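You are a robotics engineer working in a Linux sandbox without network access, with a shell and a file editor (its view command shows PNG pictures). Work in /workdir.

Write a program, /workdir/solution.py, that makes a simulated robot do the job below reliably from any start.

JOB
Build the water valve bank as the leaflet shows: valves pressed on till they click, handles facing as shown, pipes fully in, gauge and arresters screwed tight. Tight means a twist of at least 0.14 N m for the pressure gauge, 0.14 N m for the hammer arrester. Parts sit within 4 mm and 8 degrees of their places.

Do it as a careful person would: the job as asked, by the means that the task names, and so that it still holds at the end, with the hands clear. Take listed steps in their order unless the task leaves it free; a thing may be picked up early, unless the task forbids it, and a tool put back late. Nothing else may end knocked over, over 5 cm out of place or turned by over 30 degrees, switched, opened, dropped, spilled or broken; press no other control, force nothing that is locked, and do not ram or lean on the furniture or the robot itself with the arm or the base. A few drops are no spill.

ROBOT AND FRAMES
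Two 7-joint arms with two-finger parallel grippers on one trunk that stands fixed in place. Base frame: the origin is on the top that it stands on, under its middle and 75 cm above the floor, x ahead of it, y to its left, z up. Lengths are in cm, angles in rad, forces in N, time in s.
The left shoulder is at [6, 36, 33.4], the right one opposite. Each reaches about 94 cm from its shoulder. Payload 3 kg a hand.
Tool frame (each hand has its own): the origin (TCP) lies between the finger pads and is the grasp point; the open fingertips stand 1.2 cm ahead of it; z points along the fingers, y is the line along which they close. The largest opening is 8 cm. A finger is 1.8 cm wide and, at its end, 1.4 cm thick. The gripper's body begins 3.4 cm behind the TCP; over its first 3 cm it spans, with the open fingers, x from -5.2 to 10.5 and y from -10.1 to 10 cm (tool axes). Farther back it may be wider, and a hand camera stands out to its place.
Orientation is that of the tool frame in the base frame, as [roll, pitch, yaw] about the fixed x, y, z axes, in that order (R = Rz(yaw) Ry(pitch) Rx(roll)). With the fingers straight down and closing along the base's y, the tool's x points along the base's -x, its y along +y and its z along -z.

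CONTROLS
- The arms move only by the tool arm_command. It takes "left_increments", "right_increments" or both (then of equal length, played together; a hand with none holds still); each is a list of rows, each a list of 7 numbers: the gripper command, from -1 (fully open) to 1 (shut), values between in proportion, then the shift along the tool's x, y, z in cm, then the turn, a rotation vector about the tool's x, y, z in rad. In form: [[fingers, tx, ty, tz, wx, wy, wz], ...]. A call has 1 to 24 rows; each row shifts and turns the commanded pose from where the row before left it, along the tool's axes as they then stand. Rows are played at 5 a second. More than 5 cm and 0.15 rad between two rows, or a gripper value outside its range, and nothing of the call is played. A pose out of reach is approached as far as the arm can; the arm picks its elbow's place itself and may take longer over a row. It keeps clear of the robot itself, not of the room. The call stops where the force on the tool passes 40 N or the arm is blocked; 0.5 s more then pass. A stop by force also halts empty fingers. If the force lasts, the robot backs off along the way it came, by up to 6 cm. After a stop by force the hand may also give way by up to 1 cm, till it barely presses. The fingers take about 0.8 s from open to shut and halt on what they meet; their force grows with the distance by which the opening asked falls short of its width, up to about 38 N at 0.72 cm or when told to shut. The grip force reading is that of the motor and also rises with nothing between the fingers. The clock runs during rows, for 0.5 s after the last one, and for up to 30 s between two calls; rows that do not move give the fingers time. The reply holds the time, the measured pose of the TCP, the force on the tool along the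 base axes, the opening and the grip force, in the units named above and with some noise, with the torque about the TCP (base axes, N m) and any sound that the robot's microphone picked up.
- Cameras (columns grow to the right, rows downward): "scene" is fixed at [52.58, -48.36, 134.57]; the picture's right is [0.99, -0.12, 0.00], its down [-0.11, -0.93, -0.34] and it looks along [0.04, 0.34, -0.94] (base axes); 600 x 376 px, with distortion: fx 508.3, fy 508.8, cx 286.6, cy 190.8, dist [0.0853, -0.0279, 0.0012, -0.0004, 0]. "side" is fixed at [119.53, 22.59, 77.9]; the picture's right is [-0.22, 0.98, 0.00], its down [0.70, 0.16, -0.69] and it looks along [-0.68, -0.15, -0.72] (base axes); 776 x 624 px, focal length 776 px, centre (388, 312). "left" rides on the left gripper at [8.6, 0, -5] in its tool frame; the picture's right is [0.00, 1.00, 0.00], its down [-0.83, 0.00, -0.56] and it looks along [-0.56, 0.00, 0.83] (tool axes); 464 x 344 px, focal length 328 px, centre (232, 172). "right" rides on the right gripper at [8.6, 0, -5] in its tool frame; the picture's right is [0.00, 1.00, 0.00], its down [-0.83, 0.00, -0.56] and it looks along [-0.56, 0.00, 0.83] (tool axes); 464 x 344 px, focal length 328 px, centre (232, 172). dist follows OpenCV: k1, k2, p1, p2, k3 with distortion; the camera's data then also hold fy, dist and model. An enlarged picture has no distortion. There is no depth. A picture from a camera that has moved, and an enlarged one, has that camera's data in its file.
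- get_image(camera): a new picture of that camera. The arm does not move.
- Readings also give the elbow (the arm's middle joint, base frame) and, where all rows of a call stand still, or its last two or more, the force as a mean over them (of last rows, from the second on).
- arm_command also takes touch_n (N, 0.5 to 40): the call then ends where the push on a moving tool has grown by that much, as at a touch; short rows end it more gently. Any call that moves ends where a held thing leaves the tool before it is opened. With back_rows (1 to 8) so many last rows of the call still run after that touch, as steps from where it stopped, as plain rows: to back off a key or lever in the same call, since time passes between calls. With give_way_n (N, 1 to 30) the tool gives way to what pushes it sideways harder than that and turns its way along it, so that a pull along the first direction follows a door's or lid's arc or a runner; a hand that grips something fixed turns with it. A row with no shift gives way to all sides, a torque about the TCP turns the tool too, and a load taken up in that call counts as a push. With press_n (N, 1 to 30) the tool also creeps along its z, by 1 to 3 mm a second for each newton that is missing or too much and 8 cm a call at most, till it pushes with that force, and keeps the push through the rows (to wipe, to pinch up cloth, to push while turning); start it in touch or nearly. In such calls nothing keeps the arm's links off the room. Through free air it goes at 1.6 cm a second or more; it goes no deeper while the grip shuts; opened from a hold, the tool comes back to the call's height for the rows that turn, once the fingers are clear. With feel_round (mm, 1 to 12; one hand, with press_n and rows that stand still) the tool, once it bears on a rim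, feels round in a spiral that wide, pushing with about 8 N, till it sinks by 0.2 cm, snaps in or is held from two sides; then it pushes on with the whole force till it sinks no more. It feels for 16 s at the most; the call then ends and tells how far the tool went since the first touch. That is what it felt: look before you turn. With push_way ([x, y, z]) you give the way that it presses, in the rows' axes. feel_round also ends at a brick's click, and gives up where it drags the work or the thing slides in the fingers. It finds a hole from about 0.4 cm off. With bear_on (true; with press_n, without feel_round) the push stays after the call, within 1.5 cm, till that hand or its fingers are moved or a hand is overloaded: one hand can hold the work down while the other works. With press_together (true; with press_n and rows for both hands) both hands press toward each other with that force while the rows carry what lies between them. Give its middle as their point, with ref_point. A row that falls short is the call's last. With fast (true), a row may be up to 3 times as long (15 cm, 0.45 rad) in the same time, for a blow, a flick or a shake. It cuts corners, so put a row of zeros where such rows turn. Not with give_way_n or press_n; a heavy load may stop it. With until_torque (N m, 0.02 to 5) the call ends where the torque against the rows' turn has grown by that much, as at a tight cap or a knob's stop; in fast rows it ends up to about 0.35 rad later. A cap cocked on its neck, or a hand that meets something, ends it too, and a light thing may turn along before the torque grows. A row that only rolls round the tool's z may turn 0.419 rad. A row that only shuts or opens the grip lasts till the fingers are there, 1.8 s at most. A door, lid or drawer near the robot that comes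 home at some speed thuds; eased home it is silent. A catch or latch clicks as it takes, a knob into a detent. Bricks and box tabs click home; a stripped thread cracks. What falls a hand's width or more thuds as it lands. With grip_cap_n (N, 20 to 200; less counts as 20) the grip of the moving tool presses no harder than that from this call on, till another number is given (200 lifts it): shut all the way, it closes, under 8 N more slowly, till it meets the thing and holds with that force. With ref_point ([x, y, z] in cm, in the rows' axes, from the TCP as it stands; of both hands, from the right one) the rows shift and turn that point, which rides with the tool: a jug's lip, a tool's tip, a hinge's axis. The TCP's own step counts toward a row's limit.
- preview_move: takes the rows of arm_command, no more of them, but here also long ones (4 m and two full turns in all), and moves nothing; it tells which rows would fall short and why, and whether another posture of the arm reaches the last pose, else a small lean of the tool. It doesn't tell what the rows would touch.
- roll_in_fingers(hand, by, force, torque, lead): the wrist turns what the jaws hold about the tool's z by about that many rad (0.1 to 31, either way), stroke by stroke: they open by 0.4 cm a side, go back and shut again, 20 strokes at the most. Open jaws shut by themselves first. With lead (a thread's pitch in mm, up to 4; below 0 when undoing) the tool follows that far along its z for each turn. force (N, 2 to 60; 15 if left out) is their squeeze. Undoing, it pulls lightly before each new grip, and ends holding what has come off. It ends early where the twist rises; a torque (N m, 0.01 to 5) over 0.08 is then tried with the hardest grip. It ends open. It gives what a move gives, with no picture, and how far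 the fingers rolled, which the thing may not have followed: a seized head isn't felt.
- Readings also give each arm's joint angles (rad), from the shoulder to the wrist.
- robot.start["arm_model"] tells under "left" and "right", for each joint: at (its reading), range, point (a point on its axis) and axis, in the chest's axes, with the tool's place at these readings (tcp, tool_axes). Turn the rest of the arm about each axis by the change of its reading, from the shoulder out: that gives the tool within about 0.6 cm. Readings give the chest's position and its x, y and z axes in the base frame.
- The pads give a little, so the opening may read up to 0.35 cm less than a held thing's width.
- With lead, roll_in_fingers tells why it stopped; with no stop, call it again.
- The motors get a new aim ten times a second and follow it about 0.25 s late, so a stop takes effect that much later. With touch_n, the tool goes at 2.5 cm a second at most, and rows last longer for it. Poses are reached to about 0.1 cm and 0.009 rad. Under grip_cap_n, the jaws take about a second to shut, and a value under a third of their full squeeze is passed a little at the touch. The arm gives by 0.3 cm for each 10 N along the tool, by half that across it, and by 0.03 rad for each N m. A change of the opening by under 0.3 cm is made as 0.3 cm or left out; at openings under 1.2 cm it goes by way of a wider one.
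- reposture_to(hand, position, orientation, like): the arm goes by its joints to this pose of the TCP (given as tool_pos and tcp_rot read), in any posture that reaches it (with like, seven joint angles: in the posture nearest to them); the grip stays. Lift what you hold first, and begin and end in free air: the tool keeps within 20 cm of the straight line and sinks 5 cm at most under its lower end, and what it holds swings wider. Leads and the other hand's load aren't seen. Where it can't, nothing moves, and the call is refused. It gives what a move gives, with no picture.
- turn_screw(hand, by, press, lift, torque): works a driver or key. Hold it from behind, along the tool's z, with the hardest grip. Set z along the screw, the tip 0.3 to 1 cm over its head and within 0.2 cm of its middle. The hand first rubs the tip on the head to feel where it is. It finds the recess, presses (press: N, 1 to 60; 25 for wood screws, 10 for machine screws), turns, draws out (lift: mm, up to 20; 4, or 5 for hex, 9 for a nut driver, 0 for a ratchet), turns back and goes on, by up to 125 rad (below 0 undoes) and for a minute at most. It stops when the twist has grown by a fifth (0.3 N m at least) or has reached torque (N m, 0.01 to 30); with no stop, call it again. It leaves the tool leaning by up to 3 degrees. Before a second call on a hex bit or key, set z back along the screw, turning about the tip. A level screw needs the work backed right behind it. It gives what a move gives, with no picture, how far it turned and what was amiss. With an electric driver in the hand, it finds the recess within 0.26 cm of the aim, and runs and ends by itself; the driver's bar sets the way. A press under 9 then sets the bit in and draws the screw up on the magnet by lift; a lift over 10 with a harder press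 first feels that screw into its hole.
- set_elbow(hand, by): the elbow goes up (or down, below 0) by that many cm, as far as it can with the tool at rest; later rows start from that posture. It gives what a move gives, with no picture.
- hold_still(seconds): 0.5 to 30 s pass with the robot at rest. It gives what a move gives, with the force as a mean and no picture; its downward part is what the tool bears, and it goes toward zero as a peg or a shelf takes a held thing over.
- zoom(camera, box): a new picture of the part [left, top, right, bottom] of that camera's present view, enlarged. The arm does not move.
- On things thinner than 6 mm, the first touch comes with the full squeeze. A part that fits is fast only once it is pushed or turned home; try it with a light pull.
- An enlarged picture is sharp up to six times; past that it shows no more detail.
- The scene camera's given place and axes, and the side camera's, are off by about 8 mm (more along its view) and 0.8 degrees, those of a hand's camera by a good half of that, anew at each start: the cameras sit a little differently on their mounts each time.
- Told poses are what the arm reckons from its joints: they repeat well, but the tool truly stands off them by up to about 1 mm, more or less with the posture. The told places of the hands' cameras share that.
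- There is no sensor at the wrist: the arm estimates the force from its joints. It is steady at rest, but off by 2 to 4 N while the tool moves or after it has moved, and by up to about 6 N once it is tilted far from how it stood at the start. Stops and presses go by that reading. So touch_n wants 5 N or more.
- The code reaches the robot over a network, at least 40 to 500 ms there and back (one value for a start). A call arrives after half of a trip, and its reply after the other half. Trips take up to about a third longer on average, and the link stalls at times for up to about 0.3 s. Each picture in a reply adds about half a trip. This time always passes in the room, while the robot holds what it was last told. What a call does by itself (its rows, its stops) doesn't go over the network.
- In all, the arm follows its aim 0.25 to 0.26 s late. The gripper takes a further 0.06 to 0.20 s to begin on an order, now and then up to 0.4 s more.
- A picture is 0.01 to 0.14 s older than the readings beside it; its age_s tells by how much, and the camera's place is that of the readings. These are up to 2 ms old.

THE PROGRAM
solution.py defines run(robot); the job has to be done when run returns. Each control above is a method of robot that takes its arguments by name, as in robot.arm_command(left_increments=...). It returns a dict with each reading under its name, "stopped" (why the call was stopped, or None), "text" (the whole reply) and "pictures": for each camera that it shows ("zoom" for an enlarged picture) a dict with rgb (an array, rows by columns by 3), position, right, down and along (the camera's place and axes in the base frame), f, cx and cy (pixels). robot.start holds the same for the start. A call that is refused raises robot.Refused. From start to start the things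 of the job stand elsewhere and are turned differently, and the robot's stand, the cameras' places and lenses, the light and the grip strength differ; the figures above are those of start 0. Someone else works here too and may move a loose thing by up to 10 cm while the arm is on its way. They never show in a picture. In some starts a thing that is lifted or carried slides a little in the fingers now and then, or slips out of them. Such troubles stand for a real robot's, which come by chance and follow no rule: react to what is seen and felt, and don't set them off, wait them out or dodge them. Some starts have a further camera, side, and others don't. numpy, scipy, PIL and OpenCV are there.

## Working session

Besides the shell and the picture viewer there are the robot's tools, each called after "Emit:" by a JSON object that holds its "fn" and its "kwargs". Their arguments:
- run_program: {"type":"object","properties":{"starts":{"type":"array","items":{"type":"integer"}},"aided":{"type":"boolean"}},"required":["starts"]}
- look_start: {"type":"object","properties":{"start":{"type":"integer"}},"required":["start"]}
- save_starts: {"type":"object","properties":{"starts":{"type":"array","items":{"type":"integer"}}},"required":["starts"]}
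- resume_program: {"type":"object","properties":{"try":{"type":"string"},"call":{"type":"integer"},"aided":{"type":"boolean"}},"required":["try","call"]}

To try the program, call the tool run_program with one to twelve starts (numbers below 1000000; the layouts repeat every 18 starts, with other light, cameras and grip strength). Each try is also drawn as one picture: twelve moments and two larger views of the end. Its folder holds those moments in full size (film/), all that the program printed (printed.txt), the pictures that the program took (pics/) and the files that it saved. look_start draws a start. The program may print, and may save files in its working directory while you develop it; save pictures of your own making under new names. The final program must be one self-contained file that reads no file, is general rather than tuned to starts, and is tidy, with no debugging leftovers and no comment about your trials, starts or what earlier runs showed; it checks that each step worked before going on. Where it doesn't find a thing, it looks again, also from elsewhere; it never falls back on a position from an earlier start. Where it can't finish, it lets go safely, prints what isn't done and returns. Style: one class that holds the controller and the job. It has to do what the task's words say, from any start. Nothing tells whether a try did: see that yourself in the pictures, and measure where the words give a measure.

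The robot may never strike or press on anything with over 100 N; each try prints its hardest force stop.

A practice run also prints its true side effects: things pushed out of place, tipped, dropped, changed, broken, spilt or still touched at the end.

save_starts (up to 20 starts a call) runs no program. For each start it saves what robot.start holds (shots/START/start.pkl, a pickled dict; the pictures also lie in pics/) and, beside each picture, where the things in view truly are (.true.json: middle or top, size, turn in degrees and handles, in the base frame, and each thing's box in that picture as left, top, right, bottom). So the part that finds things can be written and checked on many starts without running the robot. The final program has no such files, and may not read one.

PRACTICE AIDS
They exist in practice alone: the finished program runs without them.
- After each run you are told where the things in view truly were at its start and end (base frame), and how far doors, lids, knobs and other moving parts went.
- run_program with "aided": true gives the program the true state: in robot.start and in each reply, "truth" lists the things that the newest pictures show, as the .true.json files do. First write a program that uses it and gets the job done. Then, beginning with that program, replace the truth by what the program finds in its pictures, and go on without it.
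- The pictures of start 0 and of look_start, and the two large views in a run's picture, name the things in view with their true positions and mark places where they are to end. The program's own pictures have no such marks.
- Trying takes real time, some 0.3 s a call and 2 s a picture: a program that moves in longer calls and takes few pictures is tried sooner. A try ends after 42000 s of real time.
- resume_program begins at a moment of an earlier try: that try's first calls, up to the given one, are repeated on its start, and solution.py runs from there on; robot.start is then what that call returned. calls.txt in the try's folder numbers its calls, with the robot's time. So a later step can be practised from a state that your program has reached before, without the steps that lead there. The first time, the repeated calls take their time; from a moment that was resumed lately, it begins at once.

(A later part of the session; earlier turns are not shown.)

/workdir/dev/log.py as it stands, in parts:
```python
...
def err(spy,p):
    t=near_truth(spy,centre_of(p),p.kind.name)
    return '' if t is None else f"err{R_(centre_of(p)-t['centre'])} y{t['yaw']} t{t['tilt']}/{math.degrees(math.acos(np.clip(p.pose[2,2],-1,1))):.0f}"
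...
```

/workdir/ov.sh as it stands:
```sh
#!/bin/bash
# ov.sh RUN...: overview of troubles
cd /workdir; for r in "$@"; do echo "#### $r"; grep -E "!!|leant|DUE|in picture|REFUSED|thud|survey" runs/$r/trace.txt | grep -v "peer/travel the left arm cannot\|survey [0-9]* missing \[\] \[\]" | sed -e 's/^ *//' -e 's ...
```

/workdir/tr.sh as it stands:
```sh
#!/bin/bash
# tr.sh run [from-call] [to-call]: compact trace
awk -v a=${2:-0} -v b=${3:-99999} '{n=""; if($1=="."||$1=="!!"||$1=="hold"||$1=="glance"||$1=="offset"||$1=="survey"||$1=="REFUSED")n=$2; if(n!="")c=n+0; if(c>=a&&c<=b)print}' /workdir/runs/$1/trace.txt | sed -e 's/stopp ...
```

```bash
cd /workdir && ./ov.sh 031_start253 031_start240 031_start246 031_start250 031_start251 031_start254 031_start247; cat > pl.sh <<'E'
#!/bin/bash
# pl.sh RUN from to: plans, aborts, puts
cd /workdir; W=400 ./tr.sh $1 $2 $3 | grep -E "^==|plan|abort|put |meeting|REVERSED|!!|hold .* pick" | sed -e 's/np.float64//' -e 's/ cpu.*//' -e 's/ err.*//' -e 's/ m\[[^]]*\]//' -e 's/valve/v/' | cut -c1-${W:-120}
E
chmod +x pl.sh; echo; ./pl.sh 031_start242 420 600 | head -48
```

```text
#### 031_start253
462 thud
!! 463 fetch/pick/check_hold the blue valve NOTHELD right
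survey 489 missing [] [(bv,[-22.8,5.0,2.4],0.71)] 21s
503 thud
!! 503 fetch/put_down/travel the left arm SLIP
survey 529 missing [] [(bv,[-22.5,4.9,2.4],0.71)] 11s
!! 611 fetch/put_down the right hand SLIP
REFUSED 651 reposture_to right [30.0,-18.0,18.0] it found no way there; nothing moved
!! note 686 draw_off True
!! note 701 turn_over right
!! note 718 draw_off True
!! note 733 turn_over left
!! note 750 draw_off True
!! note 765 turn_over right
!! 777  the blue valve does not click either way up
!! note 817 draw_off True
!! note 832 turn_over left
!! note 850 draw_off True
!! note 865 turn_over right
!! note 882 draw_off True
!! note 897 turn_over left
!! 909  the blue valve does not click either way up
inspect 959  rv0.87/0.0/0 rv0.85/0.2/17 rv0.87/0.1/0 bv0.81/0.2/17 bv0.88/0.1/1 bv0.89/0.1/2 bv0.89/0.0/0 DUE
inspect 982  rv0.88/0.1/0 rv0.87/0.0/2 rv0.85/0.1/0 bv0.81/0.2/17 bv0.87/0.1/0 bv0.89/0.1/2 bv0.89/0.0/0 DUE
#### 031_start240
survey 111 missing [blue valve] [(bv,[-22.6,1.7,3.9],0.65)] 158s
inspect 661  rv0.79/0.0/2 rv0.80/0.0/0 rv0.75/0.0/1 bv0.84/0.2/18 bv0.83/0.1/0 bv0.84/0.1/1 bv0.86/0.0/1 DUE
inspect 779  rv0.80/0.0/2 rv0.83/0.0/16 rv0.76/0.0/1 bv0.81/0.0/0 bv0.84/0.1/0 bv0.83/0.1/1 bv0.87/0.0/1 rp0.94/0.0/0 rp0.96/-0.2/0 rp0.79/0.6/0 DUE
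!! note 791 draw_off True
!! note 808 draw_off True
!! note 825 draw_off True
#### 031_start246
!! 547 fetch no blue valve could be taken
#### 031_start250
survey 87 missing [] [(bv,[-22.5,1.3,3.9],0.75)] 68s
REFUSED 249 reposture_to right [32.0,-12.0,30.0] it found no way there; nothing moved
250 thud
!! 250 fetch/hand_over/travel the right arm SLIP
survey 277 missing [blue valve] [(bv,[-36.9,-10.0,2.3],0.75),(bv,[-22.5,1.3,3.9],0.65)] 21s
!! 468 fetch/pick/travel the left arm cannot reach there
survey 490 missing [] [(bv,[-36.8,-10.0,2.3],0.74)] 6s
REFUSED 542 reposture_to left [21.0,-19.0,18.0] it found no way there; nothing moved
!! 639 set_on the blue valve cannot be seated the way it is held
survey 671 missing [] [(bv,[-22.0,11.5,3.9],0.75)] 5s
inspect 944  rv0.91/0.0/0 rv0.87/0.0/2 rv0.90/0.0/3 bv0.88/0.0/0 bv0.90/0.1/1 bv0.87/0.1/1 bv0.85/0.0/17 rp0.88/0.7/0 rp0.99/0.6/0 rp0.84/0.6/0 bp0.83/0.1/0 bp0.84/0.1/0 
!! note 956 draw_off True
!! note 973 draw_off True
inspect 1076  rv0.91/0.0/0 rv0.84/0.0/1 rv0.87/0.0/1 bv0.87/0.0/0 bv0.90/0.1/0 bv0.88/0.1/1 bv0.87/0.0/2 rp0.87/0.7/0 rp0.99/1.1/0 rp0.83/0.6/0 bp0.83/0.0/0 bp0.82/0.1/0 
#### 031_start251
!! 369 fetch no red valve could be taken
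survey 394 missing [] [(bv,[-31.2,16.3,2.1],0.73)] 11s
!! 460 fetch/pick/check_hold the red valve NOTHELD left
survey 486 missing [] [(bv,[-31.2,16.3,2.1],0.74)] 15s
REFUSED 744 reposture_to left [39.0,-6.0,35.0] it found no way there; nothing moved
REFUSED 745 reposture_to left [39.0,-6.0,20.0] it found no way there; nothing moved
908 thud
!! 908 fetch/put_down the left hand SLIP
!! 1052 fetch no blue valve could be taken
1214 thud
!! 1215 fetch/pick/check_hold the blue valve NOTHELD left
!! 1269 set_on the blue valve cannot be seated the way it is held
survey 1301 missing [] [(bv,[-22.1,12.2,3.9],0.71)] 4s
inspect 1338  rv0.85/0.2/18 rv0.89/0.0/1 rv0.84/0.0/0 bv0.85/0.2/16 bv0.88/0.0/0 bv0.90/0.2/15 bv0.91/0.1/0 DUE
inspect 1361  rv0.85/0.0/0 rv0.89/0.0/0 rv0.84/0.0/0 bv0.86/0.2/16 bv0.88/0.0/0 bv0.91/0.2/16 bv0.91/0.1/0 DUE
#### 031_start254
survey 66 missing [] [(bv,[-41.2,-1.7,2.1],0.75)] 46s
inspect 556  rv0.83/0.0/0 rv0.86/0.2/17 rv0.85/0.0/2 bv0.86/0.0/2 bv0.87/0.0/0 bv0.91/0.0/2 bv0.91/0.0/1 DUE
inspect 580  rv0.83/0.0/0 rv0.87/0.0/1 rv0.83/0.0/2 bv0.86/0.0/2 bv0.89/0.2/15 bv0.89/0.0/2 bv0.92/0.0/1 DUE
inspect 698  rv0.85/0.0/0 rv0.91/0.0/2 rv0.89/0.0/14 bv0.87/0.0/2 bv0.89/0.0/0 bv0.90/0.1/2 bv0.92/0.0/1 rp0.80/0.6/0 rp0.91/-0.1/0 rp0.82/0.6/0 DUE
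!! note 710 draw_off True
!! note 726 draw_off True
#### 031_start247
survey 66 missing [] [(rv,[-26.0,9.3,3.9],0.74)] 52s
!! 302 fetch/pick/check_hold the red valve NOTHELD left
REFUSED 508 reposture_to left [32.0,-9.0,20.0] it found no way there; nothing moved

== blue v at port 2 call 426 t970.0
  plan (left,blue v,[-25.8,-2.8,2.3],use,1,w,4.15,(5.75),lean,0.11,cost,3.8) 1.6s
  hold 440 pick w4.1 tcp[0.64,0.44,1.99] ax[-1.0,-0.001,0.01]
  meeting ([-16.1,0.1,19.9],0.12,0.0) 1.4s
== blue v at port 3 call 473 t1046.9
  plan (left,blue v,[-39.7,-6.3,2.3],use,1,w,4.15,(5.05),lean,0.13,cost,4.82) 3.5s
  abort 480 [0.25,0.09] room -0.2 [0.02,0.25,-0.03]
  plan (left,blue v,[-29.9,18.2,2.2],use,2,w,6.0,(7.6),lean,0.28,cost,5.42) 7.8s
  hold 493 pick w6.01 tcp[0.14,0.53,3.03] ax[-0.005,-1.0,-0.005]
  put [-32.7,12.1,2.9] 0.23
  plan (left,blue v,[-32.7,12.1,2.9],use,1,w,4.15,(5.75),lean,0.5,cost,4.85) 5.3s
  abort 504 [0.7,0.32] room -0.44 [0.49,0.03,-0.5]
  plan (right,blue v,[-32.3,11.8,2.3],use,2,w,6.0,(7.6),lean,0.2,cost,5.96) 14.7s
  hold 519 pick w6.01 tcp[0.11,0.39,2.96] ax[-0.001,-1.0,-0.001]
  put [-32.7,12.1,2.3] -0.0
  plan (right,blue v,[-32.7,12.1,2.3],use,2,w,6.0,(7.6),lean,0.27,cost,5.73) 10.2s
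  hold 537 pick w6.01 tcp[0.0,0.29,2.99] ax[-0.0,-1.0,0.0]
  put [-32.7,12.1,2.3] -0.0
  plan (right,blue v,[-32.7,12.1,2.3],use,2,w,6.0,(7.6),lean,0.28,cost,5.75) 9.7s
  hold 555 pick w6.01 tcp[-0.02,0.32,2.99] ax[0.0,-1.0,0.0]
  put [-32.7,12.1,2.3] -0.0
  plan (right,blue v,[-32.7,12.1,2.3],use,2,w,6.0,(7.6),lean,0.28,cost,5.75) 8.4s
  hold 573 pick w6.01 tcp[0.08,0.34,3.01] ax[0.001,-1.0,0.001]
  put [-32.7,12.1,2.3] -0.0
  plan (right,blue v,[-32.7,12.1,2.3],use,2,w,6.0,(7.6),lean,0.28,cost,5.75) 9.0s
  hold 591 pick w6.01 tcp[0.14,0.34,3.02] ax[0.0,-1.0,-0.0]
  put [-32.7,12.1,2.3] -0.0
   !! 597 fetch no blue v could be taken fit 0.2
```

```bash
cd /workdir && ls && wc -l src/*.py && cat src/00_head.py src/10_geometry.py src/20_models.py
```

```text
dev
ev.sh
mk.sh
ov.sh
pics
pl.sh
rs.sh
runs
shots
solution.py
src
src_bak_015
src_bak_021
src_bak_024
src_bak_029
start0
tmp
tr.sh
    17 src/00_head.py
   185 src/10_geometry.py
   178 src/20_models.py
   278 src/30_vision.py
   281 src/35_search.py
   132 src/40_arm.py
   214 src/50_control.py
   252 src/60_looking.py
   219 src/70_handling.py
   230 src/80_joining.py
  1986 total
"""Builds the water valve bank with two arms, in the order of its leaflet.

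Everything is found by matching shape models to the pictures. The hand cameras are calibrated on
the manifold, lying parts are stood up by passing them from hand to hand, and every joint is
checked by feel and by sight before the next one is begun. Lengths are in cm, angles in rad.
"""
import itertools
import math
from collections import Counter, namedtuple
from types import SimpleNamespace

import cv2
import numpy as np
from scipy.ndimage import median_filter
from scipy.spatial import ConvexHull
from scipy.spatial.transform import Rotation

# ---------------------------------------------------------------- poses

X, Y, Z = np.eye(3)


def unit(v):
    v = np.asarray(v, float)
    return v / max(np.linalg.norm(v), 1e-12)


def rot(vector):
    return cv2.Rodrigues(np.array(vector, float))[0]


def rotvec(matrix):
    return Rotation.from_matrix(matrix[..., :3, :3]).as_rotvec()


def frame(place=(0, 0, 0), axes=None):
    pose = np.eye(4)
    pose[:3, 3] = place
    if axes is not None:
        pose[:3, :3] = axes
    return pose


def turned(vector):
    return frame(axes=rot(vector))


def raised(pose, height):
    return frame(height * Z) @ pose


def backed(pose, distance):
    return pose @ frame(-distance * Z)


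def inverse(pose):
    return frame(-pose[:3, 3] @ pose[:3, :3], pose[:3, :3].T)


def apply(pose, points):
    """The points carried by one pose, or by each of a stack of poses."""
    shift = pose[:3, 3] if pose.ndim == 2 else pose[:, None, :3, 3]
    return np.asarray(points, float) @ np.swapaxes(pose[..., :3, :3], -1, -2) + shift


def nudged(pose, step):
    """The pose after a small shift and turn along its own axes."""
    return pose @ frame(step[:3], rot(step[3:]))


def axes_from(z, x):
    z = unit(z)
    x = unit(x - z * (z @ x))
    return np.column_stack([x, np.cross(z, x), z])


def heading(angle):
    return np.array([math.cos(angle), math.sin(angle), 0.0])


def angle_between(a, b):
    return math.acos(float(np.clip(unit(a) @ unit(b), -1, 1)))


def gap(a, b):
    """Distance and angle between two poses."""
    return np.linalg.norm(a[:3, 3] - b[:3, 3]), np.linalg.norm(rotvec(a[:3, :3].T @ b[:3, :3]))


def between(a, b, share):
    turn = rotvec(a[:3, :3].T @ b[:3, :3])
    return frame(a[:3, 3] + share * (b[:3, 3] - a[:3, 3]), a[:3, :3] @ rot(share * turn))


def around(count):
    return np.arange(count) * 2 * math.pi / count


# ---------------------------------------------------------------- shapes, made of convex solids

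NOTHING, BLUE, RED, DARK, WHITE, BRASS, COPPER, STEEL, BEVEL, WOOD, PLAIN = range(11)
Solid = namedtuple("Solid", "tone corners normals offsets middle radius")
Skin = namedtuple("Skin", "points normals tones")


def body(shape, pose=None, **more):
    return SimpleNamespace(shape=shape, pose=np.eye(4) if pose is None else pose, **more)


def without(things, *left_out):
    return [thing for thing in things if not any(thing is other for other in left_out)]


def solid(tone, points):
    hull = ConvexHull(points)
    planes = np.unique(hull.equations.round(5), axis=0)
    corners = np.asarray(points, float)[hull.vertices]
    middle = (corners.min(0) + corners.max(0)) / 2
    return Solid(tone, corners, planes[:, :3], -planes[:, 3], middle,
                 np.linalg.norm(corners - middle, axis=1).max())


def moved(shape, pose):
    return [solid(piece.tone, apply(pose, piece.corners)) for piece in shape]


def block(tone, xs, ys, zs, bevel=0.0):
    low, high = np.array([xs, ys, zs], float).T
    signs = np.array(list(itertools.product((-1, 1), repeat=3)))
    insets = bevel * np.array([[0, 1, 1], [1, 0, 1], [1, 1, 0], [.3, .3, 1], [.3, 1, .3], [1, .3, .3]])
    return solid(tone, np.vstack([(low + high) / 2 + signs * ((high - low) / 2 - i) for i in insets]))


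def loft(*levels):
    """A plain solid through rectangles, each given as (z, xs, ys)."""
    return solid(PLAIN, [(x, y, z) for z, xs, ys in levels for x in xs for y in ys])


def lathe(tone, profile, at=(0, 0, 0), axis=Z, sides=24, phase=0.0):
    """A convex solid of revolution; the profile lists (height, radius)."""
    angles = phase + around(sides)
    grow = 1.0 if sides == 6 else 2 / (1 + math.cos(math.pi / sides))
    points = np.vstack([np.column_stack([r * grow * np.cos(angles), r * grow * np.sin(angles),
                                         np.full(sides, h)]) for h, r in profile])
    return solid(tone, apply(frame(at, axes_from(axis, Y if abs(axis[0]) > 0.9 else X)), points))


def rod(tone, low, high, radius, **where):
    return lathe(tone, [(low, radius), (high, radius)], **where)


def capsule(radius, *centres):
    ways = [unit(way) for way in itertools.product((-1, 0, 1), repeat=3) if any(way)]
    return solid(PLAIN, [centre + radius * way for centre in centres for way in ways])


def corners_of(shape):
    return np.vstack([piece.corners for piece in shape])


def outside(piece, points):
    """How far at least each point is from the solid; negative inside it."""
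    return (points @ piece.normals.T - piece.offsets).max(-1)


def skin(shape, spacing):
    """Evenly spread points on the outer surface of a shape."""
    found = []
    for piece in shape:
        hull = ConvexHull(piece.corners)
        points, normals = [], []
        for triangle, plane in zip(piece.corners[hull.simplices], hull.equations):
            count = math.ceil(np.linalg.norm(triangle - np.roll(triangle, 1, 0), axis=1).max() / spacing)
            i, j = np.triu_indices(count + 1)
            points.append(np.column_stack([i, j - i, count - j]) @ triangle / count)
            normals.append(np.tile(plane[:3], (len(i), 1)))
        points, normals = np.vstack(points), np.vstack(normals)
        keep = np.unique(np.round(points / spacing + normals), axis=0, return_index=True)[1]
        for other in without(shape, piece):
            keep = keep[outside(other, points[keep] + 0.01 * normals[keep]) > 0]
        found.append((points[keep], normals[keep], np.full(len(keep), piece.tone)))
    return Skin(*map(np.concatenate, zip(*found)))


def distances(points, bodies, enough):
    """How far each point is from the bodies, as far as that is under `enough`."""
    flat, margin = np.reshape(points, (-1, 3)), max(enough, 0)
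    least = np.full(len(flat), float(enough))
    for thing in (thing for thing in bodies if thing.shape):
        local, corners = apply(inverse(thing.pose), flat), corners_of(thing.shape)
        rows = np.flatnonzero(((local > corners.min(0) - margin) & (local < corners.max(0) + margin)).all(1))
        local = local[rows]
        for piece in thing.shape if len(rows) else ():
            near = ((local - piece.middle) ** 2).sum(1) < (piece.radius + margin) ** 2
            least[rows[near]] = np.minimum(least[rows[near]], outside(piece, local[near]))
    return least.reshape(np.shape(points)[:-1])


def clearance(points, bodies, enough):
    return distances(points, bodies, enough).min()


# ---------------------------------------------------------------- the kit
# The manifold's frame: x along the bars toward the end studs, y from COLD to HOT, z up from the table.

BOARD_TOP, PLATE_TOP, SEAT_HEIGHT, PIPE_HEIGHT = 0.9, 2.17, 6.5, 10.2
BARS = {RED: 4.65, BLUE: -4.65}
PORTS = {RED: (-13.55, -8.03, -2.5), BLUE: (-13.55, -8.03, -2.5, 3.02)}
GAUGE_STUD, END_STUD = 5.25, 13.3
FOOT = 0.6  # a standing part whose middle is this near to the board cannot be beside it
TIGHT = 0.14  # N m


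def manifold_shape():
    shape = [block(DARK, (-17.25, 17.25), (-8.5, 8.5), (BOARD_TOP, PLATE_TOP), 0.2)]
    for tone, y in BARS.items():
        bar = dict(at=(0, y, 4.25), axis=X)
        shape += [block(tone, (-2.55, 2.55), (y - 3.68, y - 2.2), (2.0, PLATE_TOP + 0.02)),
                  rod(COPPER, -15.8, 15.76, 1.38, **bar), rod(BRASS, -16.92, -15.8, 1.68, sides=6, **bar)]
        for x in (-10.79, 9.27):
            shape += [block(tone, (x - 0.72, x + 0.72), (y - 1.92, y + 1.92), (1.8, 4.53), 0.15),
                      rod(tone, x - 0.67, x + 0.67, 1.5, **bar)]
        for x in PORTS[tone]:
            shape += [rod(COPPER, 4.25, SEAT_HEIGHT, 1.14, at=(x, y, 0)),
                      lathe(COPPER, [(SEAT_HEIGHT, 0.74), (8.33, 0.74), (8.68, 0.6)], at=(x, y, 0))]
        for x in (END_STUD, GAUGE_STUD) if tone == RED else (END_STUD,):
            shape += [rod(BRASS, 5.1, SEAT_HEIGHT, 1.18, at=(x, y, 0), sides=6, phase=math.pi / 6),
                      rod(BRASS, SEAT_HEIGHT, 7.68, 0.54, at=(x, y, 0))]
    return shape


def rack_shape():
    pegs = [*itertools.product((-22.5, -29.25, -36.05), (-6.72, 1.32)), (-26.2, 9.05),
            (35.1, 4.8), (22.3, 3.45), (27.9, 3.45)]
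    collars = [*itertools.product((22.5, 27.5, 32.5), (-8.25, -2.87)), (37.2, -5.6)]
    return ([rod(WOOD, BOARD_TOP, 2.55, 0.68, at=(x, y, 0), sides=12) for x, y in pegs]
            + [rod(WOOD, BOARD_TOP, 2.9, 1.4, at=(x, y, 0), sides=12) for x, y in collars])


def valve_shape(tone):
    return [block(tone, (1.96, 2.77), (-0.49, 0.49), (1.23, 4.77), 0.22), rod(tone, 0.18, 0.7, 1.4),
            rod(tone, 5.3, 5.82, 1.4), rod(BRASS, 0, 6, 1.34), rod(STEEL, -0.01, 6.01, 0.9, sides=16),
            rod(BRASS, 1.2, 2.0, 0.43, at=3 * Z, axis=X, sides=12)]


def pipe_shape(tone):
    return [lathe(tone, [(0.01, 0.6), (0.15, 0.74), (9.85, 0.74), (9.99, 0.6)]), rod(DARK, 0, 10, 0.45, sides=16)]


def gauge_shape():
    return [rod(WHITE, 4.7, 4.88, 2.34, sides=32), rod(BRASS, 0, 1.4, 1.2), rod(DARK, -0.01, 1, 0.6, sides=12),
            rod(BRASS, 1.4, 2.53, 0.69, sides=12), rod(STEEL, 2.52, 2.6, 2.24, sides=32),
            lathe(BEVEL, [(2.53, 2.24), (2.85, 2.5)], sides=32), rod(STEEL, 2.85, 4.5, 2.5, sides=32),
            lathe(BEVEL, [(4.5, 2.5), (4.87, 2.34)], sides=32)]


def arrester_shape():
    return [rod(WHITE, 4.6, 7.1, 1.24), rod(BRASS, 0, 1.2, 1.17),
            lathe(COPPER, [(1.2, 0.92), (2.3, 1.18), (8.88, 1.18), (9.6, 0.9), (9.7, 0.4)])]


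Rest = namedtuple("Rest", "pose headings key anchors usual")


def resting(shape, turns, headings, anchors, usual=False):
    """How the shape, turned in that order, rests on the level z = 0.

    With it go the number of headings to try, and the solids whose tone gives it away in a picture.
    """
    pose = np.eye(4)
    for turn in turns:
        pose = turned(turn) @ pose
    return Rest(raised(pose, -apply(pose, corners_of(shape))[:, 2].min()), headings, shape[anchors[0]].tone,
                [shape[k].middle for k in anchors], usual)


def pattern(name, shape, rests, **more):
    """What it takes to find a shape in a picture."""
    size = np.ptp(corners_of(shape), axis=0).max()
    return SimpleNamespace(name=name, shape=shape, skin=skin(shape, max(0.45, size / 35)), rests=rests, **more)


QUARTER = math.pi / 2
MOUNT, PASS, SHIFT = range(3)
Grasp = namedtuple("Grasp", "pose width use cost")


def grasps(use, width, heights, spins, pitches=around(24), depths=(0, 0.35, 0.7), offset=0.0):
    """Tool poses in a part's frame: closing across its axis, pitched away from it, stopping short by a depth.

    They serve to MOUNT the part, to PASS it to the other hand, or just to SHIFT it to a better place.
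    """
    return [Grasp(frame(height * Z + math.copysign(offset, math.cos(spin)) * heading(spin), rot((spin - QUARTER) * Z))
                  @ backed(turned((math.pi + pitch) * Y), depth), width, use, 2 * use + depth + 0.3 * k)
            for (k, height), spin, pitch, depth in itertools.product(enumerate(heights), spins, pitches, depths)]


def passing(width, heights, spins, least_pitch=1.3, **more):
    """Grasps that leave the part's top to the other hand, with the camera on the far side."""
    pitches = [pitch for pitch in around(24) if math.cos(pitch) < math.cos(least_pitch)]
    return [grasp for grasp in grasps(PASS, width, heights, spins, pitches, **more) if grasp.pose[2, 0] < 0.01]


def round_grasps(width, top, low, low_width):
    return (grasps(MOUNT, width, [top], around(24), [0], (0, 0.5)) + passing(low_width, [low], around(24))
            + grasps(SHIFT, width, [top], around(24), [-0.17, -0.1, 0.1, 0.17, *around(24)], (0, 0.5)))


def valve_grasps():
    beside = [QUARTER + half + sign * offset for half in (0, math.pi) for sign in (-1, 1) for offset in (0.1, 0.3, 0.62)]
    by_ends = [Grasp(frame(3 * Z, axes_from(heading(angle), heading(angle - QUARTER))) @ frame((aside, 0, -depth)),
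                     6.0, SHIFT, 4 + depth + abs(aside))
               for angle in around(24) for aside in (-0.5, 0, 0.5) for depth in (0, 0.35, 0.7, 1.1, 1.4)]
    handle_in_view = [grasp._replace(cost=0.5 * (grasp.pose[0, 0] < 0))
                      for grasp in grasps(MOUNT, 2.7, [5.4], beside, [0], [0])]
    return (handle_in_view + by_ends + grasps(SHIFT, 2.7, (5.0, 2.0, 3.0, 4.0, 1.0), beside)
            + grasps(SHIFT, 4.15, (3.0, 2.2, 3.8, 1.4, 4.6), [0, math.pi], depths=(0, 0.3, 0.6, 0.9), offset=0.7)
            + passing(4.15, (2.0, 2.5, 3.0), [0, math.pi], 1.5, depths=(0, 0.3, 0.6), offset=0.7)
            + passing(2.7, (2.0, 2.5, 3.0), beside))


# The hand may stand askew to a grasp by these turns, at a cost: shutting squares the part.
SKEWS = [(turned((roll, 0, yaw)), abs(roll) + 3 * abs(yaw)) for roll in (0, -0.15, 0.15, -0.3, 0.3) for yaw in (0, -0.2, 0.2)]


def end_over_end(length):
    return frame(length * Z, rot(math.pi * X))


def part(name, shape, rests, holds, entry, threaded=False, handle=False):
    """A kind of part; `entry` is how high above its seat it stands when it only just meets its mate.

    Only a pipe goes in by either end. A valve's ends look alike, but just one of them clicks.
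    """
    length = corners_of(shape)[:, 2].max()
    flips = [np.eye(4)] if threaded or handle else [np.eye(4), end_over_end(length)]
    return pattern(name, shape, [resting(shape, *rest) for rest in rests], middle=length / 2 * Z,
                   core=np.linspace(0.15, 0.85, 6)[:, None] * length * Z, length=length, flips=flips,
                   girth=corners_of(shape)[:, 1].max(),
                   grasps=holds, entry=entry, threaded=threaded, handle=handle)


COLOUR_NAMES = {RED: "red", BLUE: "blue"}
STANDING, LYING = ((), 1, [0], True), ([QUARTER * X], 48, [0])
VALVES = {tone: part(f"{colour} valve", valve_shape(tone), [((), 18, [0, 2], True), ([QUARTER * X, 0.3 * Y], 24, [0, 1], True)],
                     valve_grasps(), 2.18, handle=True) for tone, colour in COLOUR_NAMES.items()}
PIPES = {tone: part(f"{colour} pipe", pipe_shape(tone), [STANDING, LYING], round_grasps(1.5, 7.6, 4.0, 1.5), 2.3)
         for tone, colour in COLOUR_NAMES.items()}
GAUGE = part("gauge", gauge_shape(), [STANDING, ([math.pi * X], 1, [1]), ([1.08 * X], 24, [0]), ([QUARTER * X], 24, [0]),
                                      ([QUARTER * X], 24, [1])], round_grasps(5.0, 3.8, 0.7, 2.2), 1.18, threaded=True)
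ARRESTER = part("arrester", arrester_shape(), [STANDING, LYING], round_grasps(2.4, 8.0, 4.2, 2.4), 1.18, threaded=True)
KINDS = [GAUGE, ARRESTER, *VALVES.values(), *PIPES.values()]

Seat = namedtuple("Seat", "name kind pose")


def leaflet_steps():
    """Every part's place on the manifold, in the leaflet's order. All handles point to the COLD side."""
    def seat(kind, where, x, tone, height=SEAT_HEIGHT):
        return Seat(f"{kind.name} {where}", kind, frame((x, BARS[tone], height), rot(-QUARTER * Z)))

    steps = [seat(GAUGE, "on the HOT bar", GAUGE_STUD, RED), seat(ARRESTER, "on the HOT bar", END_STUD, RED),
             seat(ARRESTER, "on the COLD bar", END_STUD, BLUE)]
    for kinds, height in ((VALVES, SEAT_HEIGHT), (PIPES, PIPE_HEIGHT)):
        steps += [seat(kinds[tone], f"at port {k + 1}", x, tone, height)
                  for tone in (RED, BLUE) for k, x in enumerate(PORTS[tone])]
    return steps


STEPS = leaflet_steps()
BOARD = [block(WOOD, (-40, 40), (-11.5, 17.4), (0, BOARD_TOP))]
RACK = rack_shape()
MANIFOLD = pattern("manifold", manifold_shape(), [Rest(np.eye(4), 90, RED, [(0, 1.71, PLATE_TOP)], True)])
LEAFLET = [loft((0, (-21.5, 21.5), (0, 17)), (26, (-21.5, 21.5), (14.8, 17)), (28, (-20, 20), (16, 16.5)))]
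BEHIND_BOARD = [loft((0, (-32, 24), (21.5, 45)), (28, (-32, 24), (35, 45)))]
TABLE = [block(PLAIN, (-60, 140), (-110, 110), (-5, 0))]


UNSEEN_TABLE = [block(PLAIN, (18, 110), (-45, 60), (0, 28))]
UNSEEN_PARTS = [block(PLAIN, (-45, 45), (-16, 20), (0, 11))]
```

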